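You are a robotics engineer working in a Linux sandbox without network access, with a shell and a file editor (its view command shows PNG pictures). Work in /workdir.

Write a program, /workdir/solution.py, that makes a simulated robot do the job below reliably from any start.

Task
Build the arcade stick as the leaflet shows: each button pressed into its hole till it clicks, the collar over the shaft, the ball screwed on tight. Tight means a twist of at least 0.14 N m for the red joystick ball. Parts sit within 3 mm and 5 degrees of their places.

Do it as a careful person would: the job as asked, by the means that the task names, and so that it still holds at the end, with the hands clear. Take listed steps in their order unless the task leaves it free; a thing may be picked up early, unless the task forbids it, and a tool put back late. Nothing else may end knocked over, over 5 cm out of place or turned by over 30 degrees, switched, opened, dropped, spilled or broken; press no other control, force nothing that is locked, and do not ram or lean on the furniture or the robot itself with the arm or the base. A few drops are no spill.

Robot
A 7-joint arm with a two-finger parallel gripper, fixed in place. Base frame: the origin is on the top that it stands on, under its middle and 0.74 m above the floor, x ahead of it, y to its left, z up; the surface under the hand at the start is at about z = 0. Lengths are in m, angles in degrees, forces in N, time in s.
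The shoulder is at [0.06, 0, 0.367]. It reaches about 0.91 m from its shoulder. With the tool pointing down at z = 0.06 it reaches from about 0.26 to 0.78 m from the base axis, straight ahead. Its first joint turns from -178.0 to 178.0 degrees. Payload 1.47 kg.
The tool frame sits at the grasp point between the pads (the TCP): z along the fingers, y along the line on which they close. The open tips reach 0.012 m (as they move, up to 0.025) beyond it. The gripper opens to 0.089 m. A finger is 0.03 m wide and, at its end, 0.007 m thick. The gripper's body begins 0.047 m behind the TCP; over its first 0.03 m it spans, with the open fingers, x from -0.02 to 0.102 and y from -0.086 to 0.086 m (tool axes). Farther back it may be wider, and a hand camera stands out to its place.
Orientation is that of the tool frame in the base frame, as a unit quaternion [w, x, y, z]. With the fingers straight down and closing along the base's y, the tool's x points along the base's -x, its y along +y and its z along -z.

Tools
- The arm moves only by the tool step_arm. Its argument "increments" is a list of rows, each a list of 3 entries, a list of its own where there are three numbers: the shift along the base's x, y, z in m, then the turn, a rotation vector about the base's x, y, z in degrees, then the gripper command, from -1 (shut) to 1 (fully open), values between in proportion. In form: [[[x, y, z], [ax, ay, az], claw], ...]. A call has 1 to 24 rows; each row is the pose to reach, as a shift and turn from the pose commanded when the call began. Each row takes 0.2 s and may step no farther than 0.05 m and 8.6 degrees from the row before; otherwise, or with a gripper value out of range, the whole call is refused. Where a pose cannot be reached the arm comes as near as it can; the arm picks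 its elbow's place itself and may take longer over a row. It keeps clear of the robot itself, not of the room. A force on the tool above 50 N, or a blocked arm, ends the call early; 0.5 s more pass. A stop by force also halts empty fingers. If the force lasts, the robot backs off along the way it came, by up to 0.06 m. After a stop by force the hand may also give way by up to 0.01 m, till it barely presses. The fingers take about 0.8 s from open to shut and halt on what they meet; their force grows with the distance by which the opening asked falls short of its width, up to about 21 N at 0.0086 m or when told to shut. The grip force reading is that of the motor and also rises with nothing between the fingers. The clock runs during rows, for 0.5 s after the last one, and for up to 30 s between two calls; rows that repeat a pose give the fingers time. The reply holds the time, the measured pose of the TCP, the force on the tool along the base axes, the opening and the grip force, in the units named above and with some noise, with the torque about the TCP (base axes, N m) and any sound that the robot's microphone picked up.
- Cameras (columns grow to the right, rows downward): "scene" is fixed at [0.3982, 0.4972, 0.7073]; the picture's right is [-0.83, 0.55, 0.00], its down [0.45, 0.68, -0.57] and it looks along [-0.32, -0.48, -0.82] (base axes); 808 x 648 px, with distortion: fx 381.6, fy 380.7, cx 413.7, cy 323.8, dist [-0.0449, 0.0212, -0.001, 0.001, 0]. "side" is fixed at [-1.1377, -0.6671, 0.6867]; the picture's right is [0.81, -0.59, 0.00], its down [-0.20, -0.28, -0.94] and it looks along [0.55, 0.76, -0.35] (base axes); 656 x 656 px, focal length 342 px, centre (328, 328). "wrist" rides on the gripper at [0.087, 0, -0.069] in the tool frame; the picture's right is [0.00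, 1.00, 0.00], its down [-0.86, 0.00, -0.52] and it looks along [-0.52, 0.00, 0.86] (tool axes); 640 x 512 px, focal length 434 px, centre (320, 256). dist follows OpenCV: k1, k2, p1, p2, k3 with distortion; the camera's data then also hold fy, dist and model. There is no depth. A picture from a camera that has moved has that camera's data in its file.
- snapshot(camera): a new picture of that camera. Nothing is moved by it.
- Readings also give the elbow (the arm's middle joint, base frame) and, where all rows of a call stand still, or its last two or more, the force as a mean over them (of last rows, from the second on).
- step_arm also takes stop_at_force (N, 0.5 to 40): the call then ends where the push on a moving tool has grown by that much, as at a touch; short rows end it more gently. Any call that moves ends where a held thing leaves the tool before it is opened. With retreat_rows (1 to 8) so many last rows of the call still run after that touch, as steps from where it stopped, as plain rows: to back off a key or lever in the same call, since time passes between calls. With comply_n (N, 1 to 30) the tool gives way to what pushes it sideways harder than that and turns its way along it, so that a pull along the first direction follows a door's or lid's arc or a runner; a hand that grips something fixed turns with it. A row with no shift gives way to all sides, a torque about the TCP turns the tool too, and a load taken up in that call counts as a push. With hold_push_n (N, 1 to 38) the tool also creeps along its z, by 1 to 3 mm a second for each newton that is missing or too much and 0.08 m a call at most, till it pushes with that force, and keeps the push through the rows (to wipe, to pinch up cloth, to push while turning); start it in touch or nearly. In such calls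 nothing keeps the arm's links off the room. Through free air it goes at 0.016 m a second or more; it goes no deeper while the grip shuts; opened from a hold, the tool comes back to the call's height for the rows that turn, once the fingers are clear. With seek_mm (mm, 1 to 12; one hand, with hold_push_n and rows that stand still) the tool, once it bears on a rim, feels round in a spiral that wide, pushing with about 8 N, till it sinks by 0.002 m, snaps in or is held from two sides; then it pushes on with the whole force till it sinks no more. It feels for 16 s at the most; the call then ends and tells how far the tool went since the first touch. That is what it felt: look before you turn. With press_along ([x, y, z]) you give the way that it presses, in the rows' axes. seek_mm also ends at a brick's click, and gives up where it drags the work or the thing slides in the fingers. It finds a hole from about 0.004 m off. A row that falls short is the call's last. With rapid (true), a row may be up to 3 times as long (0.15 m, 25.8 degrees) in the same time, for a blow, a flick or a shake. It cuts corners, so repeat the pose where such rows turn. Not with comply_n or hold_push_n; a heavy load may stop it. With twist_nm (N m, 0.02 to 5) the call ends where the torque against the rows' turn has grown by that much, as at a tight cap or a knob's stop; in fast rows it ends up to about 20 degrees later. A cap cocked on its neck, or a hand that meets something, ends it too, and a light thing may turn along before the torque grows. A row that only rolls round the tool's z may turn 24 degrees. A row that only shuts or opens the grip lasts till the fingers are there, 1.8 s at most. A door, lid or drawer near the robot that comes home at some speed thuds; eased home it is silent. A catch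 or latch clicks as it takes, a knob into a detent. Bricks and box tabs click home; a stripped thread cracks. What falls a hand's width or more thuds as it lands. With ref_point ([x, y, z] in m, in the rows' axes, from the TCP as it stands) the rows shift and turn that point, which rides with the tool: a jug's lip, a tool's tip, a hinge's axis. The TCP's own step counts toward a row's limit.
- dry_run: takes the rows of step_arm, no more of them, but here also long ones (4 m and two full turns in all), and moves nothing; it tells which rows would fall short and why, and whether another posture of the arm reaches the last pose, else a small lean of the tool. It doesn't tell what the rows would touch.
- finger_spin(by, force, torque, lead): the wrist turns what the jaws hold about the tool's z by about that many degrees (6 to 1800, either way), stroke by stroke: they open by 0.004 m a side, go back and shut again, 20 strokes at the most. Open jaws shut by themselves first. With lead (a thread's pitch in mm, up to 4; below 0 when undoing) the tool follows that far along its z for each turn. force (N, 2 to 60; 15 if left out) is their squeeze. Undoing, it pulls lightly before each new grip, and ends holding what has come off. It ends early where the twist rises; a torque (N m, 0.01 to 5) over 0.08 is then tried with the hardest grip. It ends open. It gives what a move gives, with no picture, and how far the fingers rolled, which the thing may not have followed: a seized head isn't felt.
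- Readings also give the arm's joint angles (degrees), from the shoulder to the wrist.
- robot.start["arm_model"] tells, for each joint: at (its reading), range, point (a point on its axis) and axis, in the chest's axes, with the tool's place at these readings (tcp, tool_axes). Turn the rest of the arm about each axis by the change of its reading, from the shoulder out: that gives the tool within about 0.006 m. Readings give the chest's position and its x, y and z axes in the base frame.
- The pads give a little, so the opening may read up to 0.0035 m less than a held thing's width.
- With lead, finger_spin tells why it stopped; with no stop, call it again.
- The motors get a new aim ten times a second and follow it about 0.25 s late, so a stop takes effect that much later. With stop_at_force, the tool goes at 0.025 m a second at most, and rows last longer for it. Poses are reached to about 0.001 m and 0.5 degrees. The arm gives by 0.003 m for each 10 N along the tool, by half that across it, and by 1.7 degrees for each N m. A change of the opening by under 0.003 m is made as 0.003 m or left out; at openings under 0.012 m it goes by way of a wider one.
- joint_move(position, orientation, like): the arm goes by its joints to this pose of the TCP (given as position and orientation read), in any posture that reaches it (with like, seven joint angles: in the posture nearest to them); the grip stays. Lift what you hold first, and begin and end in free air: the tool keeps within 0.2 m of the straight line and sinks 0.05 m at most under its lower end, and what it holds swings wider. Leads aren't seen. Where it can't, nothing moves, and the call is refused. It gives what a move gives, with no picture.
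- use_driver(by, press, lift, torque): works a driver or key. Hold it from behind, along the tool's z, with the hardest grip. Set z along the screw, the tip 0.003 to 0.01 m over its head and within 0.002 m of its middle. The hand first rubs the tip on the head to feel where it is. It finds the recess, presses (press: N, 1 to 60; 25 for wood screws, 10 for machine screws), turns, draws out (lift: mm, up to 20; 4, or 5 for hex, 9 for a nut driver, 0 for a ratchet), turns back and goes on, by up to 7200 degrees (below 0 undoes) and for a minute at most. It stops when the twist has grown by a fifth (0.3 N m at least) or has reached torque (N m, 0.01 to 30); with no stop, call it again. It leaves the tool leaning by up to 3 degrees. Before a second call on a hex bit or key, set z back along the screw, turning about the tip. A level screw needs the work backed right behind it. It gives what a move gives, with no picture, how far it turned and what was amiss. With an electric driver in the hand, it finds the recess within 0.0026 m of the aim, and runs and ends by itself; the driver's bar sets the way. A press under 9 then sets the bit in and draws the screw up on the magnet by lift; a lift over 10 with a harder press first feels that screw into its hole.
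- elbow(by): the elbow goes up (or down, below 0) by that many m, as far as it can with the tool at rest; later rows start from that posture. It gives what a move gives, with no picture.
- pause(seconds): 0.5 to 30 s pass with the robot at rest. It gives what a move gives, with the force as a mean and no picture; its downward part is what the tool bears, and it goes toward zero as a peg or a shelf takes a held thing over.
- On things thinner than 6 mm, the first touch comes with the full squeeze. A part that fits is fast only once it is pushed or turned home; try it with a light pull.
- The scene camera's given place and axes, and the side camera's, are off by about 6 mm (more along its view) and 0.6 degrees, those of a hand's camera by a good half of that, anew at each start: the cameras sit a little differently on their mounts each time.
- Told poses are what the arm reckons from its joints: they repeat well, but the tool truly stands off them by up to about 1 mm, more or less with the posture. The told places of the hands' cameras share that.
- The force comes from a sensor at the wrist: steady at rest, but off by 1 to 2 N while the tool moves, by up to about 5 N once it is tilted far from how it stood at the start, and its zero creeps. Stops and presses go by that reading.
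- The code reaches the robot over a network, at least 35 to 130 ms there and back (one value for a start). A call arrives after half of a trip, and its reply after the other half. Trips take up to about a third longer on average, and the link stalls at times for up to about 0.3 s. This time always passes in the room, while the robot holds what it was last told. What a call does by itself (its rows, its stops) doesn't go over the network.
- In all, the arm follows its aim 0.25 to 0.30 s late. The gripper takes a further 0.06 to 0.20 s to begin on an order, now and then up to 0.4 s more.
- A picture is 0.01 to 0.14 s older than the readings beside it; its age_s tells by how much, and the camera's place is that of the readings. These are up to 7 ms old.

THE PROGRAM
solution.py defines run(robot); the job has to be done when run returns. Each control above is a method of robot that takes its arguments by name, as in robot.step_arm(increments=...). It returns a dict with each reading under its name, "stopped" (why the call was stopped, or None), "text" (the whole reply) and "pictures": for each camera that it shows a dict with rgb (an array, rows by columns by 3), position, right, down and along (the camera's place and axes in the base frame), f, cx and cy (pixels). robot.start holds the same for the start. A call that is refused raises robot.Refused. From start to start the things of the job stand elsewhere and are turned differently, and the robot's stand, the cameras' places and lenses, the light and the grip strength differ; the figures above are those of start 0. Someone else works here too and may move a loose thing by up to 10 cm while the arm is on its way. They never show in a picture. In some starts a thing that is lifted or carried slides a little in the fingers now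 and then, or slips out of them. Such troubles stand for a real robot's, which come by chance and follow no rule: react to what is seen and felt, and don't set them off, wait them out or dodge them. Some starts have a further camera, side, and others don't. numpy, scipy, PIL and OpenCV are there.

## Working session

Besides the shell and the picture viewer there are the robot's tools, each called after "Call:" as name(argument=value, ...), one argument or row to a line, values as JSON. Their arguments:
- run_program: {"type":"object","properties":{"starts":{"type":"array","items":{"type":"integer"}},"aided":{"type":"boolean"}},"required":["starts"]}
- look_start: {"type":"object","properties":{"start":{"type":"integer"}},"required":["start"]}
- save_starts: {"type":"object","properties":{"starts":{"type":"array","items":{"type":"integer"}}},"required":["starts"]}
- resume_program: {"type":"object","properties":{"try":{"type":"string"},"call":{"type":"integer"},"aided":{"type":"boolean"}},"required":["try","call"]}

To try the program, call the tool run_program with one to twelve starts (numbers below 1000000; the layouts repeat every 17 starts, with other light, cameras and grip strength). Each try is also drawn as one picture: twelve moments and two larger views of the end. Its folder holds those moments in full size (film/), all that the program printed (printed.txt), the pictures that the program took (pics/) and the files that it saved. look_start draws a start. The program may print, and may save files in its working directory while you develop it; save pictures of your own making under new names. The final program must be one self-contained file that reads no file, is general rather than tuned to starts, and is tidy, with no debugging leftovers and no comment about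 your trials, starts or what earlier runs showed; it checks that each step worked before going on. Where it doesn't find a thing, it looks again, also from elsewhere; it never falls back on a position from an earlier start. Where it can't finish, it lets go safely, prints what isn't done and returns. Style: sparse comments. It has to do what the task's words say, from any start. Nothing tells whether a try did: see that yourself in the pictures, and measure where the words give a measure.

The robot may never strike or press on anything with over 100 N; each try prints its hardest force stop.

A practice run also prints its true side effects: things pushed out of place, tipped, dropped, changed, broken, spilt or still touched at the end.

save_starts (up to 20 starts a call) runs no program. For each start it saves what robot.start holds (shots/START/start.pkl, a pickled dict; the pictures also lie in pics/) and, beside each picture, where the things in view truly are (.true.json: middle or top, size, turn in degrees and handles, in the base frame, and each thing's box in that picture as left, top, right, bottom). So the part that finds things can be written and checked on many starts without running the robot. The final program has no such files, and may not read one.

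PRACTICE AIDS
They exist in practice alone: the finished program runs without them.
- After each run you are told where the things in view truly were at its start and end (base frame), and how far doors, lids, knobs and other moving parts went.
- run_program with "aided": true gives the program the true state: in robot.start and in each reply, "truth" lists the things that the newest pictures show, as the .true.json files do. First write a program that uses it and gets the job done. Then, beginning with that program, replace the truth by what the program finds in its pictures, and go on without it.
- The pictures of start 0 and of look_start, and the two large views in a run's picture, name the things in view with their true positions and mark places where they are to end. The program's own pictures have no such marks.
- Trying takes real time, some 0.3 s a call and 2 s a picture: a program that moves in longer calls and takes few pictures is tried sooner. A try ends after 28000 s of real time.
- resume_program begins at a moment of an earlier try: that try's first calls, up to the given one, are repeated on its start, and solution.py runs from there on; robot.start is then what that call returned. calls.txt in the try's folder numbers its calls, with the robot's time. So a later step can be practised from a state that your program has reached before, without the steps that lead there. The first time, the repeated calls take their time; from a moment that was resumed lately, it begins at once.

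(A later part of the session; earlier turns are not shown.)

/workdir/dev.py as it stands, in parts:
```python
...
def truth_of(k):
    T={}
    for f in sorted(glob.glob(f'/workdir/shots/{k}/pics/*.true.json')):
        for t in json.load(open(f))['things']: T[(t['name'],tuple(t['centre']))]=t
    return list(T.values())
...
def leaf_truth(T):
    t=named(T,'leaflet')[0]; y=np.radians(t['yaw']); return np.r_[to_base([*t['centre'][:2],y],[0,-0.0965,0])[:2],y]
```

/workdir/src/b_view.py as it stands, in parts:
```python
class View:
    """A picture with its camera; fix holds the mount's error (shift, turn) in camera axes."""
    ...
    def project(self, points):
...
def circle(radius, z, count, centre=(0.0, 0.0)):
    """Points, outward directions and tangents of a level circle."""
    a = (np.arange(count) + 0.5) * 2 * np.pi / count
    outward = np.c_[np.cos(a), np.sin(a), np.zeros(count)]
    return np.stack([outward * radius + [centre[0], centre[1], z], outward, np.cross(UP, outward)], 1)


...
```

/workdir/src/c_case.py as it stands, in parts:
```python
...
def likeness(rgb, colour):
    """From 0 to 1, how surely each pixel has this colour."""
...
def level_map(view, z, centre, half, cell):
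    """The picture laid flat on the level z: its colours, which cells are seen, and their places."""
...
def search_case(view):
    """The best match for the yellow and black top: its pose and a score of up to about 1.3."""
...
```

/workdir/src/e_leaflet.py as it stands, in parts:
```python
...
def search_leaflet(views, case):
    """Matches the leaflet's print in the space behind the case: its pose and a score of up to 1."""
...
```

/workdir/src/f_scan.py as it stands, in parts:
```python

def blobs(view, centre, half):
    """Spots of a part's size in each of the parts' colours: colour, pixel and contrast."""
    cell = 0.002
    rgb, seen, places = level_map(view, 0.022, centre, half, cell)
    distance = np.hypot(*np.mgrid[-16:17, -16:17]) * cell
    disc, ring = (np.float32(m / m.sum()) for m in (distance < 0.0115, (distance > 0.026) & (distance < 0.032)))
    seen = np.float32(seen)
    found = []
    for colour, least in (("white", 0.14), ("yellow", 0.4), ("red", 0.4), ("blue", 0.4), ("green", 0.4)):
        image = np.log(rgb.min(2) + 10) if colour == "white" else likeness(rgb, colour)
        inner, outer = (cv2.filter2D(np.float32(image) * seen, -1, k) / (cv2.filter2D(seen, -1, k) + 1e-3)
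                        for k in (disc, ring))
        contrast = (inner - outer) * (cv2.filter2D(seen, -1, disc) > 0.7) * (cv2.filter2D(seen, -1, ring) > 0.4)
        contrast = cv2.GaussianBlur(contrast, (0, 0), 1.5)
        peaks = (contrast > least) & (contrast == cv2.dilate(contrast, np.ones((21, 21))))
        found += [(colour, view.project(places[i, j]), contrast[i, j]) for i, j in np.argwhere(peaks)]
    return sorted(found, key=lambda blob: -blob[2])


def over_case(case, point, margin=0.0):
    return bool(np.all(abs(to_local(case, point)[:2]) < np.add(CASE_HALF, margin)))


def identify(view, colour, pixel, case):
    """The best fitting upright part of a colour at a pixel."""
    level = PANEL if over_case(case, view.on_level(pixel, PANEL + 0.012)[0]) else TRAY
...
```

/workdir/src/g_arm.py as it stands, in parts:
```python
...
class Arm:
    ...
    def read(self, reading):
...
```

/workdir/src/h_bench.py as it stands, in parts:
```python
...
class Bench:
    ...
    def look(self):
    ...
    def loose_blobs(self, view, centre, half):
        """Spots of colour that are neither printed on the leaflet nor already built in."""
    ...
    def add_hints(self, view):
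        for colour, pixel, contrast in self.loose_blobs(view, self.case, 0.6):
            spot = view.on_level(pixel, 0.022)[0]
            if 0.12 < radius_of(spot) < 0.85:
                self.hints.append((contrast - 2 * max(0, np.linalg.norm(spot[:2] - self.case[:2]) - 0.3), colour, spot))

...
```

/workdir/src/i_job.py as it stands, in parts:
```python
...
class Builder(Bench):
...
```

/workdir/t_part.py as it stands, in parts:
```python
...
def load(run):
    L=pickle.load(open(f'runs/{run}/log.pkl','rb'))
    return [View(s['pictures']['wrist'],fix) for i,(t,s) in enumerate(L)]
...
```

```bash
                raise Setback(f"the {kind} part isn't where it was")
            level = min((0.0, TRAY, PANEL), key=lambda z: abs(z - seen.foot[2]))
            if abs(level - seen.foot[2]) < 0.0025:
                seen = fit_part(view, seen._replace(foot=np.r_[seen.foot[:2], level]), (0.004, 1e-5, 1e-4), 0.003)
            return seen, stance_for(seen.foot + height * UP, [0, 0, depth], stance[3], tilt)

        part, stance = aim(self.look())
        self.move([[at_height(stance, part.foot[2] + 0.04 + TIP)]])
        if not arm.follow([[stance]], 0.01, stop_at_force=6):
            raise Setback("the fingers met something")
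        part, stance = aim(self.look())
        if np.linalg.norm(stance[:3] - arm.position) > 0.0006:
            self.move([[stance]])
        foot, axis = (part.foot - arm.position) @ arm.axes, UP @ arm.axes
        arm.grip(0.0)
        self.parts, self.held = others, Part(kind, foot * [1, 0, 1], axis, 1.0)
        if abs(arm.width - width + 0.0005) > 0.003:
            raise Setback(f"the {kind} part isn't properly in the fingers")
        if not arm.shift(0.015 * UP, 0.005):
            raise Setback(f"the {kind} part didn't come up")

    def see_held(self, view):
        """Measures how the part sits in the fingers, and hides it from the view."""
        arm, held = self.arm, self.held
        was = held._replace(foot=arm.position + arm.axes @ held.foot, axis=arm.axes @ held.axis)
        part = fit_part(view, was, (0.001, 0.0003, 0.005), 0.002)
        slid = fit_part(view, was, (0.004, 0.004, 0.2 if SHAPES[held.kind].rings else 1e-4))
        if slid.share > part.share + 0.15 or np.linalg.norm(slid.foot - part.foot) > 0.002:
            part = max(part, slid, key=lambda fit: fit.share)
        if part.share < 0.3 or arm.width < GRIPS[held.kind][2] - 0.005:
            raise Setback(f"the {held.kind} part isn't in the fingers as it was")
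        self.held = part._replace(foot=(part.foot - arm.position) @ arm.axes, axis=part.axis @ arm.axes)
        view.hide(part.foot + 1.05 * surface(SHAPES[held.kind]) @ turn(lean(part.axis)).T)

    def upright(self):
        """The tilt of the tool that stands the held part upright."""
        tilt = lean(FLIP @ self.held.axis)
        return tilt[1], -tilt[0]

    def hover(self, place, level):
        """Brings the held part's foot just above a place on the case, by what the camera sees of both."""
        arm = self.arm
        options = self.options(self.on_case(place, level), self.held.foot, arm.width, self.upright())
        swing = self.approach(options, SHAFT_TOP + 0.012 + self.held.foot[2])[3]
        for _ in range(5):
            view, expected = self.look(), self.on_case(place, level)
            self.see_held(view)
            if not self.find_case(view):
                self.survey()
            if np.linalg.norm(self.on_case(place, level) - expected) > 0.01:
                raise Setback("the case has moved")
            goal = stance_for(self.on_case(place, level + 0.004), self.held.foot, swing, self.upright())
            close = np.linalg.norm(goal[:3] - arm.position) < 0.0015
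            if not close or np.linalg.norm((goal[:3] - arm.position)[:2]) > 0.0002:
                self.move([[at_height(goal, max(goal[2], arm.position[2]))], [goal]][bool(close):])
            if close:
                return
        raise Setback("the part can't be lined up")

    def foot_height(self):
        return (self.arm.position + self.arm.axes @ self.held.foot)[2]

    def lower_onto(self, level, depth, enough):
        """Lowers the held part into a hole or over the shaft, feeling round for it if it bears on the rim."""
        arm = self.arm
        arm.shift((level - depth - self.foot_height()) * UP, 0.003, stop_at_force=5)
        if self.foot_height() > level - enough:
            arm.read(self.robot.step_arm(increments=[arm.row(np.zeros(3))] * 2, hold_push_n=6, seek_mm=3,
                                         press_along=[0, 0, -1]))
        if self.foot_height() > level - enough:
            raise Setback(f"the {self.held.kind} part doesn't go in")

    def let_go(self):
        self.arm.grip(max(self.arm.width, GRIPS[self.held.kind][2]) + 0.009)
        self.held = None

    def press(self, index):
        """Presses a button that lies in its hole with the shut fingertips, till it clicks."""
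        arm = self.arm
        top = self.on_case(HOLES[index][1], BUTTON_TOP)
        above = stance_for(top + 0.008 * UP, [0, 0, TIP], arm.swing, (min(arm.stance[4], 0), 0))
        self.move([[above]])
        arm.grip(0.0)
        arm.heard = ""
        arm.shift(-0.015 * UP, 0.0015, stop_at_force=32)
        depth = top[2] - (arm.position + TIP * arm.axes[:, 2])[2]
        arm.shift(0.018 * UP, 0.006)
        if "snap" not in arm.heard and "click" not in arm.heard and depth < -0.0008:
            raise Setback("the button didn't click")

    def fit_button(self, index):
        colour, place, _ = HOLES[index]
        if self.held is None:
            self.pick(colour, self.on_case(place, PANEL))
        self.hover(place, PANEL)
        self.lower_onto(PANEL, 0.005, 0.0025)
        self.let_go()
        self.press(index)
        self.seated.append(index)

    def fit_collar(self):
        if self.held is None:
            self.pick("collar", self.on_case(SHAFT, SHAFT_TOP))
        self.hover(SHAFT, SHAFT_TOP)
        self.lower_onto(SHAFT_TOP, SHAFT_TOP - PANEL - 0.001, 0.012)
        self.let_go()
        self.fitted.append("collar")

    def fit_ball(self):
        arm = self.arm
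        if self.held is None:
            self.pick("ball", self.on_case(SHAFT, SHAFT_TOP))
        self.hover(SHAFT, SHAFT_TOP + 0.002)
        arm.shift(-0.009 * UP, 0.001, stop_at_force=4)
        self.held = None
        for _ in range(5):
            arm.read(self.robot.finger_spin(by=1080, force=20, torque=TWIST, lead=1.0))
            if arm.stopped:
                break
        arm.opening = 0.05
        self.fitted.append("ball")

    def recover(self):
        arm = self.arm
        if self.held is not None and arm.width < GRIPS[self.held.kind][2] - 0.005:
            self.held = None
        arm.shift(0.02 * UP)

    def steps(self):
        for colours in (("white",), ("yellow",), ("red",), ("blue",), ("green",)):
            holes = [i for i, hole in enumerate(HOLES) if hole[0] in colours]
            for i in sorted(holes, key=lambda i: radius_of(self.on_case(HOLES[i][1], 0))):
                yield f"{HOLES[i][0]} button", lambda: self.fit_button(i)
        yield "collar", self.fit_collar
        yield "ball", self.fit_ball


def run(robot):
    builder = Builder(robot)
    builder.survey()
    for name, step in builder.steps():
        for _ in range(3):
            try:
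                step()
                print(name, "done")
                break
            except Setback as setback:
                print(f"{name}: {setback}")
                builder.recover()
        else:
            print("not done:", name)
            return
    builder.move([[at_height(builder.arm.stance, 0.2)]])
E
cat > src/z_trace.py <<'E'


# ---- development trace ----
import pickle as _pickle, time as _time, traceback as _tb
_out = open('trace.txt', 'w', buffering=1)
_meta = []
np.set_printoptions(precision=1, suppress=True, linewidth=250)
def _log(*a): print(*a, file=_out)
_KNOWN = ('time','position','orientation','ft_force','wrist_torque','grip_width','finger_force','joint angles','elbow','chest position','chest axes','mean force','joints allow')
class _Robot:
    def __init__(s, r): s._r = r; s.start = r.start; s.Refused = r.Refused; s.n = 0; s.truth = None
    def __getattr__(s, name):
        f = getattr(s._r, name)
        def call(**kw):
            s.n += 1
            try: r = f(**kw)
            except s._r.Refused as e:
                _log(s.n, name, 'REFUSED', e); raise
            opts = {k: v for k, v in kw.items() if k not in ('increments', 'position', 'orientation', 'like')}
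            if name == 'snapshot':
                pic = r['pictures'][kw['camera']]; b = _state.get('b')
                _meta.append(dict(n=s.n, cam=kw['camera'], pic={k: v for k, v in pic.items() if k != 'rgb'}, truth=r.get('truth'), sum=int(pic['rgb'].sum()),
                    state=None if b is None else dict(fix=b.fix, case=b.case, leaflet=b.leaflet, held=None if b.held is None else tuple(b.held), seated=list(b.seated), fitted=list(b.fitted), position=b.arm.position, axes=b.arm.axes, width=b.arm.width)))
                s.truth = r.get('truth'); _log(s.n, 'snap', kw['camera'], '#%d' % (len(_meta) - 1))
            elif name == 'dry_run':
                if 'every' not in r['text']: _log(s.n, 'dry', r['text'][:200])
            else:
                extra = [l for l in r['text'].split('\n') if not l.startswith(_KNOWN)]
                _log(s.n, name[:5], len(kw.get('increments', [])), opts or '', 't=%.1f' % r['time'], np.array(r['position']) * 1000, 'F', np.array(r['ft_force']), 'Tz', r['wrist_torque'][2], 'w=%.1f' % (r['grip_width'] * 1000), 'J', [int(j) for j in r['joint angles']], r['stopped'] or '', extra or '')
            return r
        return call
_state = {}
def _wrap(name, show):
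    f = globals()[name]
    def g(*a, **k):
        r = f(*a, **k); _log('     ', name, show(r, a)); return r
    globals()[name] = g
_wrap('fit_case', lambda r, a: (len(a[0]), r[0][:2] * 1000, round(np.degrees(r[0][2]), 2), None if r[1] is None else r[1] * 1000, round(r[2], 2)))
_wrap('search_case', lambda r, a: (r[0][:2] * 1000, round(np.degrees(r[0][2])), round(r[1], 2)))
_wrap('search_leaflet', lambda r, a: (r[0][:2] * 1000, round(np.degrees(r[0][2])), round(r[1], 2)))
_wrap('fit_part', lambda r, a: f'{r.kind} {r.foot * 1000} {np.degrees(lean(r.axis))[:2]} {r.share:.2f} {a[2]}')
def _method(cls, name):
    f = getattr(cls, name)
    def g(self, *a, **k):
        _state['b'] = self
        _log('>>', name, *[x for x in a if isinstance(x, (str, int, float, tuple))])
        try: r = f(self, *a, **k)
        except Setback as e:
            _log('!!', name, e); raise
        if name == 'approach': _log('      stance', r[:3] * 1000, np.degrees(r[3:]), 'r=%.3f' % radius_of(r), 'best cost %.2f' % min(o[0] for o in a[0]), 'room %.3f' % self.room(self.hand(r, self.arm.opening)).min())
        if name == 'see_held': _log('      held', self.held.foot * 1000, np.degrees(self.upright()))
        return r
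    setattr(Builder, name, g)
for _n in ('survey', 'approach', 'pick', 'hover', 'see_held', 'lower_onto', 'press', 'recover', 'find', 'scan', 'stand_up', 'tighten', 'inspect'):
    if hasattr(Builder, _n): _method(Builder, _n)
_run = run
def run(robot):
    t = _time.time(); c = _time.process_time()
    try: _run(_Robot(robot))
    except Exception:
        _log(_tb.format_exc()); print(_tb.format_exc()[-700:])
    _pickle.dump(_meta, open('meta.pkl', 'wb'))
    print('real %.0f s, cpu %.0f s' % (_time.time() - t, _time.process_time() - c))
E
cat > build.sh <<'E'
#!/bin/bash
cd /workdir
if [ "$1" = final ]; then cat src/[a-y]_*.py > solution.py; else cat src/[a-z]_*.py > solution.py; fi
python3 -c "import ast;ast.parse(open('solution.py').read())" && wc -l solution.py
E
chmod +x build.sh; ./build.sh
cat > t_scan.py <<'E'
exec(open('dev.py').read())
fix=pickle.load(open('cal.pkl','rb'))[28:34]
L=pickle.load(open(f'runs/003_start9/log.pkl','rb'))
case=np.array([0.356,0.23,np.radians(-91)])
for i in (0,8,9,12,13):
    v=View(L[i][1]['pictures']['wrist'],fix); t=time.time()
    B=blobs(v,v.eye,0.3); print(i,time.time()-t, fit_case([v],case))
    for c,px,s in B:
        p=identify(v,c,px,case); print('  ',c,px,round(s,2),p.kind,p.foot*1000,round(p.share,2))
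E
python3 t_scan.py
```

```text
1079 solution.py
0 0.41420507431030273 (array([ 0.36,  0.23, -1.59]), None, 0.9207317073170732)
   white [156.61 359.55] 1.24 collar [607.68  71.8    4.7 ] 0.27
   green [155.93 106.04] 0.86 green [349.28 139.49  48.65] 0.0
   green [225.91 115.57] 0.86 green [352.32 178.86  45.  ] 0.0
   white [440.48 361.16] 0.75 white [591.24 344.2    5.5 ] 0.3
   green [223.95  35.98] 0.74 green [312.13 180.3   49.43] 0.0
   white [472.29 361.34] 0.73 white [594.89 372.22   5.34] 0.23
   green [296.9 103.6] 0.73 green [343.92 219.25  45.38] 0.0
   yellow [460.36 298.24] 0.73 yellow [513.51 354.49   5.94] 0.04
   green [298.35  21.58] 0.72 green [303.94 219.98  52.13] 0.0
   yellow [212.17 279.54] 0.7 yellow [499.33 141.54   5.  ] 0.0
   white [494.85 334.04] 0.7 white [556.94 387.87   5.  ] 0.0
   yellow [545.11  26.4 ] 0.7 yellow [309.93 345.98  49.  ] 0.0
   yellow [400.33  25.76] 0.68 yellow [305.4  271.85  48.71] 0.0
   green [145.4   31.99] 0.64 green [309.55 140.55  49.15] 0.0
   yellow [189.89 335.69] 0.62 yellow [560.91 113.72   5.  ] 0.0
   yellow [538.37  92.06] 0.62 yellow [342.07 354.99  49.68] 0.15
   yellow [385.82  84.87] 0.62 yellow [338.69 266.46  49.  ] 0.0
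   yellow [434.99 333.71] 0.61 yellow [558.26 335.91   3.34] 0.04
   white [181.06  74.03] 0.58 white [329.49 159.16  51.85] 0.0
   yellow [375.38 217.84] 0.57 yellow [417.8  269.35  48.85] 0.15
   white [409.41 258.13] 0.57 collar [482.62 302.88   5.84] 0.22
   white [ 84.68 359.14] 0.56 collar [608.76   0.13   5.89] 0.13
   white [456.5  270.82] 0.55 collar [498.12 349.84   3.48] 0.12
   yellow [462.26 340.53] 0.54 yellow [566.81 360.92   4.64] 0.19
   yellow [518.89 146.28] 0.54 yellow [375.56 343.4   48.7 ] 0.04
   yellow [497.91 220.82] 0.54 yellow [416.42 342.14  47.93] 0.08
   white [179.09  17.3 ] 0.53 white [299.92 157.08  47.74] 0.0
   white [247.31 317.12] 0.52 white [539.06 167.36   5.  ] 0.0
   white [198.52 254.9 ] 0.52 white [478.31 134.31   3.88] 0.24
   green [233.31 185.22] 0.51 green [401.22 175.88  48.53] 0.0
   white [193.45 155.84] 0.51 white [379.3 154.8  49. ] 0.0
   red [208.4 300.6] 0.48 red [525.57 141.28   5.36] 0.12
   white [ 82.42 284.72] 0.46 white [505.29  32.27   5.  ] 0.0
   white [344.07 280.25] 0.46 white [491.25 252.44   3.44] 0.0
   white [543.73 189.33] 0.44 white [413.42 391.67   5.25] 0.0
   red [458.29 328.74] 0.43 ball [553.59 353.75   5.34] 0.3
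   white [540.66 342.62] 0.43 collar [578.97 445.96   9.68] 0.04
   white [ 85.58 163.48] 0.42 white [394.58  65.39   4.91] 0.0
   white [123.62  67.05] 0.41 collar [330.32 125.39  47.34] 0.09
   white [586.95  41.22] 0.4 collar [322.98 404.64   6.2 ] 0.07
   white [622.94 129.43] 0.36 white [373.77 435.16   5.88] 0.43
   white [253.36  84.25] 0.33 white [336.26 192.83  52.2 ] 0.0
   white [330.67  64.6 ] 0.26 white [328.54 236.01  49.  ] 0.0
   white [351.15  21.81] 0.26 white [308.24 246.16  49.  ] 0.0
   white [486.26 107.6 ] 0.25 white [351.16 328.5   49.81] 0.27
   white [341.22 133.94] 0.25 white [358.2  242.15  49.56] 0.0
   white [160.48 304.03] 0.2 collar [536.5   86.99   8.4 ] 0.27
   white [421.62 119.52] 0.18 white [352.99 285.35  49.32] 0.0
   white [ 11.32 143.8 ] 0.16 white [386.09  16.38   5.  ] 0.0
8 0.38630247116088867 (array([ 0.36,  0.23, -1.59]), None, 0.8)
   white [ 77.18 354.7 ] 1.18 collar [498.39 302.41   6.15] 0.19
   red [385.11 217.73] 0.99 ball [374.42 527.3    3.39] 1.0
   blue [389.3  128.23] 0.99 blue [318.15 523.38   5.25] 0.92
   blue [248.1  135.59] 0.98 blue [322.9  451.52   4.93] 0.92
   red [229.99  23.87] 0.92 red [267.86 448.2    5.67] 0.86
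   yellow [612.17  43.66] 0.8 yellow [279.88 627.85   4.23] 0.1
   red [389.53  24.15] 0.79 red [263.38 519.92   4.96] 0.78
   white [ 13.84 350.43] 0.72 white [433.47 313.9   49.16] 0.26
   white [173.26 422.1 ] 0.64 collar [562.37 369.48   3.42] 0.08
   white [578.78 399.61] 0.62 white [523.65 688.52   3.51] 0.08
   white [161.54 378.46] 0.61 collar [520.37 365.64   4.08] 0.1
   white [118.99  28.53] 0.58 collar [278.71 393.71   9.98] 0.04
   white [550.66 357.96] 0.55 collar [498.54 660.95   7.35] 0.1
   yellow [66.43 69.91] 0.53 yellow [292.91 366.63   5.  ] 0.0
   yellow [622.52 189.51] 0.52 yellow [354.36 658.05   5.  ] 0.0
   white [25.97 95.5 ] 0.5 white [295.92 371.42  49.  ] 0.0
   yellow [ 24.35 324.6 ] 0.46 yellow [414.12 328.5   47.42] 0.23
   white [142.37 119.96] 0.45 white [317.56 396.06   5.21] 0.11
   white [158.4  311.16] 0.45 white [438.85 386.69   3.94] 0.0
   yellow [112.08 315.7 ] 0.43 yellow [443.61 350.6    4.74] 0.04
   white [458.59 422.89] 0.4 white [554.59 600.56   5.  ] 0.0
   white [468.21 375.47] 0.4 white [501.06 598.57   5.  ] 0.0
   white [159.41 201.54] 0.39 white [362.29 398.35   5.  ] 0.0
   white [253.72 201.75] 0.36 white [364.07 455.72   7.57] 0.4
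   white [316.28  56.96] 0.35 collar [286.15 486.44   9.16] 0.06
   white [342.08 168.5 ] 0.32 collar [352.63 502.68   6.13] 0.06
   white [572.31 132.44] 0.27 white [322.64 620.38   5.  ] 0.0
   white [386.61 271.88] 0.27 white [409.87 531.17   5.  ] 0.0
   white [526.53  29.24] 0.27 white [275.06 584.7    5.  ] 0.0
   white [618.42 332.77] 0.24 collar [474.44 705.26   6.23] 0.09
   white [214.89  78.92] 0.23 white [296.89 436.23   0.01] 0.0
   white [455.3  208.55] 0.21 collar [374.24 565.24   3.41] 0.13
   white [ 53.1  398.19] 0.15 white [529.44 285.4    6.12] 0.23
   white [629.99 423.36] 0.14 white [554.56 731.87   3.76] 0.2
9 0.374347448348999 (array([ 0.36,  0.23, -1.59]), None, 0.0)
   blue [561.45 119.89] 0.99 blue [318.27 522.82   5.08] 1.0
   blue [306.27 146.28] 0.98 blue [322.84 450.97   5.13] 1.0
   red [520.98 279.3 ] 0.98 ball [373.42 526.44   5.41] 1.0
   white [157.14 493.88] 0.84 white [507.6  372.35   5.  ] 0.0
   white [619.74 467.54] 0.76 collar [508.81 612.06   5.3 ] 0.1
   white [577.02 346.23] 0.67 white [405.23 555.44   5.  ] 0.0
   yellow [ 21.92 437.53] 0.63 yellow [401.07 366.67  49.  ] 0.0
   white [134.    89.49] 0.62 white [310.73 403.85   5.  ] 0.0
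   white [ 20.36 470.7 ] 0.59 white [418.01 362.09  48.17] 0.24
   white [471.62 496.92] 0.57 white [509.57 533.78   5.  ] 0.0
   yellow [ 36.59 158.4 ] 0.55 yellow [330.42 370.38   5.  ] 0.0
   white [176.65 383.92] 0.54 collar [436.91 393.24   4.16] 0.08
   white [609.9  224.65] 0.54 white [352.07 549.53   5.  ] 0.0
   white [159.1  264.06] 0.5 collar [361.67 404.96  22.51] 0.02
   white [423.49  59.28] 0.47 white [302.85 482.59   5.  ] 0.0
   yellow [ 74.45 313.08] 0.46 yellow [389.48 364.47   5.  ] 0.0
   white [459.83 349.64] 0.45 white [403.49 507.87   4.14] 0.0
   white [307.65 249.75] 0.4 white [353.82 454.6   20.19] 0.27
   white [415.85 269.61] 0.25 white [369.79 488.5    5.  ] 0.0
   white [ 20.46 344.61] 0.22 white [405.23 338.88   5.  ] 0.0
   white [353.15 367.39] 0.18 collar [426.94 471.17   3.93] 0.02
12 0.33297061920166016 (array([ 0.35,  0.23, -1.59]), None, 0.967032967032967)
   green [411.18  41.78] 0.98 green [279.93  11.3    5.47] 1.0
   yellow [267.27 210.46] 0.98 yellow [376.73 -65.34   4.12] 1.0
   green [613.02 197.07] 0.9 green [346.51 115.6   48.72] 0.18
   green [266.66  23.87] 0.9 green [267.72 -59.46   5.12] 0.83
   yellow [550.36 354.58] 0.88 yellow [491.63 140.56   6.47] 0.0
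   white [ 61.43 382.8 ] 0.69 white [ 527.77 -239.81    3.49] 0.08
   yellow [571.19 395.6 ] 0.67 yellow [544.01 174.37   5.  ] 0.0
   white [521.7  330.72] 0.6 collar [483.98 126.77   2.42] 0.19
   white [618.32 239.64] 0.6 white [372.78 126.16  49.  ] 0.0
   red [550.65 380.14] 0.57 red [523.01 155.46   4.24] 0.08
   white [601.1  378.65] 0.56 white [524.17 192.22   5.  ] 0.0
   white [595.2 352.9] 0.56 collar [502.68 191.6    4.45] 0.08
   white [251.17 127.32] 0.54 white [321.54 -68.77   6.34] 1.0
   white [417.45 404.57] 0.51 white [555.91  49.38   5.  ] 0.0
   white [159.65 376.37] 0.48 white [ 524.17 -160.91    5.  ] 0.0
   white [507.5   46.31] 0.47 white [284.12  63.27   5.  ] 0.0
   white [587.74 165.76] 0.45 white [332.03  96.82  49.  ] 0.0
   white [605.39  79.56] 0.41 white [292.91  91.93  49.  ] 0.0
   white [471.   293.59] 0.4 white [440.85  73.19   5.  ] 0.0
   white [258.64 258.97] 0.36 white [408.74 -74.62   4.73] 0.0
   white [318.02 210.66] 0.24 white [377.36 -33.94   5.  ] 0.0
   white [333.05  70.79] 0.2 collar [296.67 -26.29   5.94] 0.06
   white [227.17 192.63] 0.2 white [361.58 -88.46   9.47] 0.0
   white [472.27 376.22] 0.15 white [523.31  89.42   4.72] 0.37
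   white [164.26 112.63] 0.15 white [ 317.84 -119.25    5.  ] 0.0
13 0.29810667037963867 (array([ 0.36,  0.23, -1.59]), None, 0.0)
   yellow [315.12 291.11] 0.98 yellow [376.53 -65.16   4.92] 1.0
   white [616.62 452.07] 0.94 white [472.23  77.01   5.17] 0.29
   white [ 23.47 424.17] 0.85 white [ 453.48 -197.56    5.  ] 0.0
   white [595.6  400.59] 0.82 white [435.76  54.48   5.  ] 0.0
   white [469.77 491.86] 0.8 collar [526.22  15.99   1.99] 0.14
   white [155.93 494.27] 0.67 white [ 508.61 -148.33    5.  ] 0.0
   white [449.98 393.44] 0.59 white [431.82  -8.53   5.  ] 0.0
   white [301.4  146.07] 0.53 white [321.87 -68.87   5.71] 1.0
   white [178.1  398.25] 0.47 white [ 435.76 -124.7     5.  ] 0.0
   white [315.35 358.82] 0.44 white [412.13 -65.63   5.  ] 0.0
   white [398.51 277.97] 0.42 collar [384.8  -33.09  -0.97] 0.06
   white [246.99 263.16] 0.27 white [362.16 -89.23   7.41] 0.0
   white [113.52  74.64] 0.23 white [ 305.8  -120.76    5.  ] 0.0
   white [592.79 106.09] 0.19 collar [317.57  21.09   9.29] 0.04
   white [447.15  52.12] 0.19 white [299.89 -30.19   5.  ] 0.0
```

```bash
cd /workdir; python3 - <<'E'
s=open('/workdir/src/f_scan.py').read()
old=s[s.index('def blobs'):s.index('def over_case')]
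new='''def blobs(view, centre, half):
    """Spots of a part's size that stand out all round in one of the parts' colours: colour, pixel, contrast."""
    cell = 0.002
    rgb, seen, places = level_map(view, 0.022, centre, half, cell)
    spokes = circle(1 / cell, 0, 16)[:, 0, :2]

    def at(image, radius):
        return np.array([np.roll(image, np.round(-radius * spoke).astype(int), (1, 0)) for spoke in spokes])

    known = at(seen, 0.01) & at(seen, 0.02)
    found = []
    for colour, least in (("white", 0.07), ("yellow", 0.3), ("red", 0.3), ("blue", 0.3), ("green", 0.3)):
        image = np.log(rgb.min(2) + 20) if colour == "white" else likeness(rgb, colour) * (rgb.max(2) > 30)
        image = cv2.GaussianBlur(np.float32(image), (0, 0), 0.8)
        outside = np.where(seen, image, np.inf)
        drops = (np.maximum(at(image, 0.005), at(image, 0.01))
                 - np.minimum.reduce([at(outside, r) for r in (0.017, 0.022, 0.028)]))
        weakest = np.partition(np.where(known, drops, 1), 2, axis=0)[:3].mean(0)
        contrast = cv2.GaussianBlur(np.float32(np.maximum(weakest, 0) * (known.sum(0) > 9)), (0, 0), 1.5)
        peaks = (contrast > least) & (contrast == cv2.dilate(contrast, np.ones((17, 17))))
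        found += [(colour, view.project(places[i, j]), contrast[i, j]) for i, j in np.argwhere(peaks)]
    return found


'''
s=s.replace(old,new)
open('/workdir/src/f_scan.py','w').write(s)
E
cat >> dev.py <<'E'
class _Pic:
    def __init__(s,pic): s.pic=pic
    def snapshot(s,camera): return {'pictures':{camera:s.pic}}
def bench_for(pic,case,leaflet,fix,width=0.089,seated=(),fitted=(),position=None,axes=None):
    import types
    b=Builder.__new__(Builder); v=View(pic)
    R=v.told_axes@np.array([[0,-0.856,-0.517],[1,0,0],[0,-0.517,0.856]]).T if axes is None else axes
    b.robot=_Pic(pic); b.arm=types.SimpleNamespace(width=width,axes=R,position=v.told-R@[0.087,0,-0.069] if position is None else position)
    b.fix=fix; b.case=case; b.leaflet=leaflet; b.seated=list(seated); b.fitted=list(fitted); b.parts=[]; b.hints=[]; b.tidy=[]; b.held=None
    return b
E
cat > t_scan.py <<'E'
exec(open('dev.py').read())
fix=pickle.load(open('cal.pkl','rb'))[28:34]
L=pickle.load(open(f'runs/003_start9/log.pkl','rb'))
case=np.array([0.356,0.23,np.radians(-91)]); leaf=leaf_truth(truth_of(9))
for i in (0,8,9,11,12,13):
    b=bench_for(L[i][1]['pictures']['wrist'],case,leaf,fix); v=b.look(); t=time.time()
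    B=b.loose_blobs(v,v.eye,0.3); print(i,round(time.time()-t,2))
    for c,px,s in B:
        p=identify(v,c,px,case); print('  ',c,px,round(s,2),p.kind,p.foot*1000,round(p.share,2))
for k in range(17):
    s=pickle.load(open(f'shots/{k}/start.pkl','rb')); T=truth_of(k)
    v=View(s['pictures']['scene']); case,sc=search_case(v); leaf,_=search_leaflet([v],case)
    b=bench_for(s['pictures']['scene'],case,leaf,None); t=time.time(); b.add_hints(v); t=time.time()-t
    out=[]
    for sc,c,p in sorted(b.hints,key=lambda h:(h[1],-h[0])):
        d=min([np.linalg.norm(p[:2]-x['centre'][:2]) for x in T if c in x['name']],default=1)
        out.append(f"{c[0]}{sc:.2f}"+('*' if d<0.035 else ''))
    print(k,round(t,1),' '.join(out))
E
python3 t_scan.py
```

```text
0 0.4
   white [55.46 24.23] 0.13 white [314.7   67.6    5.83] 0.0
   white [376.49 236.22] 0.07 white [435.64 265.68  49.7 ] 0.24
   white [478.41 101.32] 0.11 collar [347.96 328.04  49.81] 0.2
   white [582.38  22.83] 0.15 white [310.44 365.97  49.37] 0.17
   white [621.86 132.37] 0.3 white [373.85 435.28   5.8 ] 0.43
   green [219.28 109.43] 0.69 green [352.27 178.88  45.27] 0.0
8 0.35
   white [ 63.71 313.26] 0.1 white [406.55 353.22  47.16] 0.33
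   white [139.5   23.71] 0.15 white [273.08 406.28   5.  ] 0.0
   white [218.46  74.58] 0.07 white [296.82 436.23   0.24] 0.0
   white [244.17 211.22] 0.25 collar [370.98 442.96   8.51] 0.21
   white [584.6  387.03] 0.07 collar [520.54 699.48   4.11] 0.1
   red [229.99  23.87] 0.9 red [267.86 448.2    5.67] 0.86
   red [389.53  24.15] 0.81 red [263.38 519.92   4.96] 0.78
   red [385.11 217.73] 0.99 ball [374.42 527.3    3.39] 1.0
   blue [248.1  135.59] 0.98 blue [322.9  451.52   4.93] 0.92
   blue [389.63 124.36] 0.99 blue [318.15 523.38   5.26] 0.92
9 0.37
   white [143.83  66.38] 0.14 white [304.82 407.78   5.  ] 0.0
   white [259.69  42.34] 0.13 white [299.25 437.05   6.22] 0.14
   white [284.97 264.44] 0.23 white [357.26 446.11  24.09] 0.04
   white [426.4   34.45] 0.12 white [296.95 482.59   5.  ] 0.0
   white [615.05 255.66] 0.08 white [362.04 556.58   5.73] 0.0
   red [520.98 279.3 ] 0.94 ball [373.42 526.44   5.41] 1.0
   blue [306.19 139.65] 0.99 blue [322.84 450.97   5.13] 1.0
   blue [577.42 112.86] 0.74 blue [318.27 522.82   5.08] 1.0
11 0.36
   white [150.97  42.66] 0.15 white [270.11 442.26   4.2 ] 0.16
   white [179.75 121.25] 0.14 collar [306.84 436.39   4.39] 0.11
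   white [223.62 217.78] 0.19 white [359.46 444.69   1.34] 0.08
   white [310.83  61.39] 0.09 collar [271.52 485.45  10.95] 0.04
   red [166.97  48.96] 0.81 red [267.93 447.53   4.81] 0.96
   red [422.72  37.17] 0.89 red [263.39 519.51   4.73] 0.95
   blue [214.72 176.66] 0.69 blue [323.09 450.95   4.63] 0.97
   blue [397.01 170.59] 0.61 blue [318.73 523.1    4.39] 0.9
12 0.31
   white [254.42 123.77] 0.5 white [321.54 -68.77   6.36] 1.0
   white [575.39 303.12] 0.12 white [421.39 111.06  49.13] 0.45
   yellow [267.27 210.46] 1.0 yellow [376.73 -65.34   4.12] 1.0
   green [266.66  23.87] 0.88 green [267.72 -59.46   5.12] 0.83
   green [408.56  28.66] 0.92 green [279.93  11.3    5.49] 1.0
13 0.37
   white [248.39 277.25] 0.12 white [373.72 -92.2    3.29] 0.0
   white [301.4  146.07] 0.55 white [321.87 -68.87   5.71] 1.0
   yellow [315.1  286.66] 0.99 yellow [376.54 -65.16   4.92] 1.0
0 1.8 b0.98* b0.97* g0.92 g0.89 g0.77* g0.69* g0.67 r0.97* r0.96* r0.90* w0.43* w0.25 w0.17* w0.11 w0.10 w0.10 w0.09 w0.09 w0.07 w0.07 w-0.03 w-0.07 w-0.10 w-0.10 w-0.13 w-0.16 w-0.18 w-0.22 w-0.28 w-0.34 w-0.36 w-0.37 w-0.40 w-0.42 w-0.45 w-0.46 w-0.47 w-0.48 w-0.50 w-0.51 w-0.56 y0.92* y0.47
1 1.4 b0.83* b0.82* g1.00* g0.99* g0.78 g0.73 g0.43 r0.90* r0.85* r0.76* w0.47* w0.18* w0.17 w0.12 w0.08 w-0.08 w-0.10 w-0.11 w-0.22 w-0.29 w-0.29 w-0.30 w-0.31 w-0.33 w-0.35 w-0.36 w-0.40 w-0.42 w-0.43 w-0.43 w-0.45 w-0.45 w-0.45 w-0.49 w-0.52 w-0.54 w-0.58 y0.99* y0.59
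2 1.3 b0.98* b0.94* g0.74 g0.53* g0.42* g0.40 g-0.33 g-0.34 g-0.36 g-0.38 g-0.38 r1.00* r0.95* r0.92* w0.25* w0.24* w0.23 w0.20 w0.17 w0.13 w0.11 w0.08 w-0.02 w-0.03 w-0.09 w-0.11 w-0.13 w-0.14 w-0.22 w-0.27 w-0.29 w-0.31 w-0.34 w-0.39 w-0.41 w-0.42 w-0.44 w-0.44 w-0.45 w-0.46 w-0.47 w-0.49 w-0.55 w-0.58 w-0.59 w-0.60 y0.87* y0.39
3 1.3 g0.92 g0.87* g0.75* g-0.33 g-0.38 g-0.42 g-0.44 g-0.45 g-0.46 g-0.51 w0.43* w0.15 w0.14 w0.13 w0.13 w0.13 w0.08 w0.08 w0.08 w0.06 w0.02 w-0.18 w-0.21 w-0.25 w-0.27 w-0.30 w-0.34 w-0.36 w-0.37 w-0.39 w-0.40 w-0.42 w-0.48 w-0.48 w-0.49 w-0.53 w-0.57 y0.94* y-0.35 y-0.48 y-0.51 y-0.55
4 1.4 b0.99* b0.92* g0.80* g0.73* r1.00* r0.94* r0.91* w0.20* w0.20* w0.11 w0.08 w0.08 w-0.03 w-0.06 w-0.08 w-0.08 w-0.11 w-0.16 w-0.20 w-0.23 w-0.26 w-0.28 w-0.30 w-0.35 w-0.42 w-0.45 w-0.49 w-0.51 w-0.52 w-0.54 w-0.66 w-0.74 w-0.78 w-0.79 w-0.80 y0.94* y0.46
5 1.1 g0.99* g0.97 g0.96 g0.93* g-0.10 g-0.13 g-0.13 g-0.17 g-0.21 g-0.24 g-0.26 r0.53* r0.50* r0.43* w0.47* w0.19* w0.16 w0.12 w0.11 w0.07 w0.07 w0.01 w-0.14 w-0.17 w-0.17 w-0.18 w-0.25 w-0.28 w-0.28 w-0.29 w-0.34 w-0.36 w-0.40 w-0.41 w-0.41 w-0.44 w-0.44 w-0.46 w-0.48 w-0.48 w-0.49 w-0.52 w-0.59 w-0.64 w-0.77 w-0.82 y1.00* y0.64 y0.16 y-0.20 y-0.20 y-0.21
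6 1.2 b1.00* b0.97* g0.71* g0.67 g0.54* r1.00* r1.00* r0.94* w0.18* w0.17 w0.15 w0.10 w0.10 w0.09* w0.09 w0.08 w0.04 w-0.01 w-0.09 w-0.10 w-0.13 w-0.15 w-0.19 w-0.19 w-0.23 w-0.24 w-0.26 w-0.29 w-0.29 w-0.32 w-0.32 w-0.34 w-0.35 w-0.35 w-0.36 w-0.36 w-0.36 w-0.37 w-0.37 w-0.38 w-0.39 w-0.39 w-0.39 w-0.39 w-0.40 w-0.40 w-0.40 w-0.41 w-0.41 w-0.41 w-0.41 w-0.42 w-0.43 w-0.43 w-0.44 w-0.44 w-0.44 w-0.44 w-0.44 w-0.45 w-0.45 w-0.46 w-0.46 w-0.50 w-0.51 w-0.52 w-0.56 w-0.57 w-0.59 w-0.61 w-0.64 w-0.68 w-0.68 w-0.73 w-0.87 w-0.87 y0.88* y0.41
7 1.2 b0.99* b0.93* g0.66* g0.65 g0.61* g0.09 g0.08 g0.08 g0.07 g0.06 g0.06 g0.03 g0.02 g0.01 g-0.04 g-0.04 g-0.08 g-0.08 g-0.09 g-0.10 g-0.10 g-0.10 g-0.10 g-0.11 g-0.13 g-0.13 g-0.17 g-0.18 g-0.20 g-0.21 g-0.21 g-0.22 g-0.22 g-0.22 g-0.27 g-0.28 g-0.29 g-0.34 r0.99* r0.93* r0.91* w0.36* w0.18* w0.18* w0.11 w0.10 w0.09 w0.09 w0.08 w0.08 w0.08 w0.07 w0.06 w0.04 w-0.12 w-0.14 w-0.18 w-0.18 w-0.24 w-0.26 w-0.27 w-0.29 w-0.30 w-0.30 w-0.30 w-0.31 w-0.32 w-0.32 w-0.33 w-0.34 w-0.34 w-0.35 w-0.36 w-0.39 w-0.40 w-0.40 w-0.41 w-0.41 w-0.41 w-0.42 w-0.42 w-0.42 w-0.43 w-0.43 w-0.44 w-0.45 w-0.45 w-0.45 w-0.47 w-0.47 w-0.47 w-0.48 w-0.48 w-0.49 w-0.49 w-0.49 w-0.49 w-0.50 w-0.50 w-0.50 w-0.51 w-0.51 w-0.53 w-0.53 w-0.53 w-0.54 w-0.54 w-0.54 w-0.56 w-0.57 w-0.57 w-0.58 w-0.58 y0.91* y0.43 y-0.25 y-0.26 y-0.27 y-0.27 y-0.28 y-0.29 y-0.30
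8 1.3 b0.99* b0.99* g0.89* g0.84* g0.46 g-0.13 g-0.14 g-0.15 g-0.19 g-0.25 r1.00* r0.98* r0.98* w0.36* w0.11* w-0.01 w-0.04 w-0.08 w-0.09 w-0.11 w-0.12 w-0.14 w-0.14 w-0.15 w-0.16 w-0.22 w-0.29 w-0.30 w-0.31 w-0.33 w-0.37 w-0.38 w-0.38 w-0.39 w-0.40 w-0.42 w-0.44 w-0.44 w-0.44 w-0.45 w-0.45 w-0.46 w-0.51 w-0.52 w-0.55 w-0.56 w-0.58 w-0.58 w-0.62 w-0.64 w-0.71 w-0.77 w-0.81 y0.98*
9 1.3 b0.97* b0.95* g0.90 g0.72 g0.29* r0.98* r0.98* r0.97* w0.19* w0.16 w0.13* w0.12 w0.11 w0.08 w0.07 w-0.08 w-0.08 w-0.14 w-0.20 w-0.21 w-0.23 w-0.26 w-0.27 w-0.29 w-0.30 w-0.32 w-0.44 w-0.75 y0.60 y0.34*
10 1.5 g0.99* g0.98* g0.85 g0.78 w0.44* w0.17 w0.16* w0.11 w-0.02 w-0.07 w-0.08 w-0.12 w-0.22 w-0.28 w-0.28 w-0.29 w-0.30 w-0.33 w-0.35 w-0.35 w-0.39 w-0.42 w-0.45 w-0.46 w-0.49 w-0.51 w-0.63 w-0.89 y1.00* y0.64
11 1.3 b0.71* b0.49* g0.60 r0.63* w0.38* w0.19* w0.17 w0.16 w0.14* w0.08 w0.08 w0.07 w0.07 w0.07 w-0.05 w-0.17 w-0.17 w-0.18 w-0.18 w-0.19 w-0.20 w-0.22 w-0.23 w-0.24 w-0.26 w-0.27 w-0.27 w-0.28 w-0.30 w-0.33 w-0.34 w-0.34 w-0.38 w-0.38 w-0.38 w-0.39 w-0.41 w-0.41 w-0.42 w-0.44 w-0.44 w-0.49 w-0.56 w-0.74 w-0.82 y0.55*
12 1.3 b0.52* b0.39* g0.99* g0.98* g0.91 g0.91 r0.76* r0.66* r0.66* w0.45* w0.17* w0.17 w0.14 w0.10 w-0.05 w-0.13 w-0.14 w-0.16 w-0.21 w-0.24 w-0.26 w-0.34 w-0.35 w-0.41 w-0.43 w-0.44 w-0.47 w-0.53 w-0.58 w-0.63 w-0.68 y1.00* y0.68
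13 1.2 g1.00* g0.99* g0.91 g0.90 r0.39* r0.35* r0.26* w0.46* w0.25 w0.19* w0.15 w0.12* w0.08 w0.08 w0.08 w0.07 w-0.00 w-0.06 w-0.12 w-0.16 w-0.19 w-0.28 w-0.29 w-0.30 w-0.31 w-0.33 w-0.34 w-0.36 w-0.40 w-0.40 w-0.42 w-0.44 w-0.44 w-0.46 w-0.49 w-0.84 y0.99* y0.58
14 1.2 g0.97 g0.97 g0.96* g0.91* g0.68 w0.37* w0.19 w0.14 w0.14 w0.14 w0.14 w0.12 w0.05 w-0.00 w-0.07 w-0.20 w-0.22 w-0.23 w-0.25 w-0.25 w-0.27 w-0.29 w-0.33 w-0.34 w-0.38 w-0.40 w-0.41 w-0.42 w-0.43 w-0.46 w-0.48 y0.99* y0.35
15 1.2 b0.55* b0.48* g0.99 g0.96 g0.39* r0.84* r0.82* r0.78* w0.29* w0.22* w0.21 w0.20 w0.16 w0.11 w0.11 w0.08 w0.08 w0.08 w0.07 w0.07 w0.04 w-0.11 w-0.11 w-0.19 w-0.20 w-0.23 w-0.23 w-0.24 w-0.26 w-0.31 w-0.34 w-0.35 w-0.35 w-0.49 w-0.51 w-0.55 y0.56 y0.46*
16 1.5 g0.91* g0.87 g0.84* g-0.16 r0.40* w0.37 w0.34 w0.30* w0.14 w0.13 w0.13* w0.10 w0.07 w0.03 w0.01 w-0.08 w-0.11 w-0.12 w-0.15 w-0.15 w-0.17 w-0.18 w-0.18 w-0.23 w-0.23 w-0.24 w-0.24 w-0.29 w-0.30 w-0.34 w-0.35 w-0.41 w-0.43 w-0.46 w-0.49 w-0.50 w-0.50 w-0.52 w-0.53 w-0.53 w-0.54 w-0.54 w-0.56 w-0.70 w-0.78 w-0.79 w-0.85 w-0.85 y0.99* y-0.43
```

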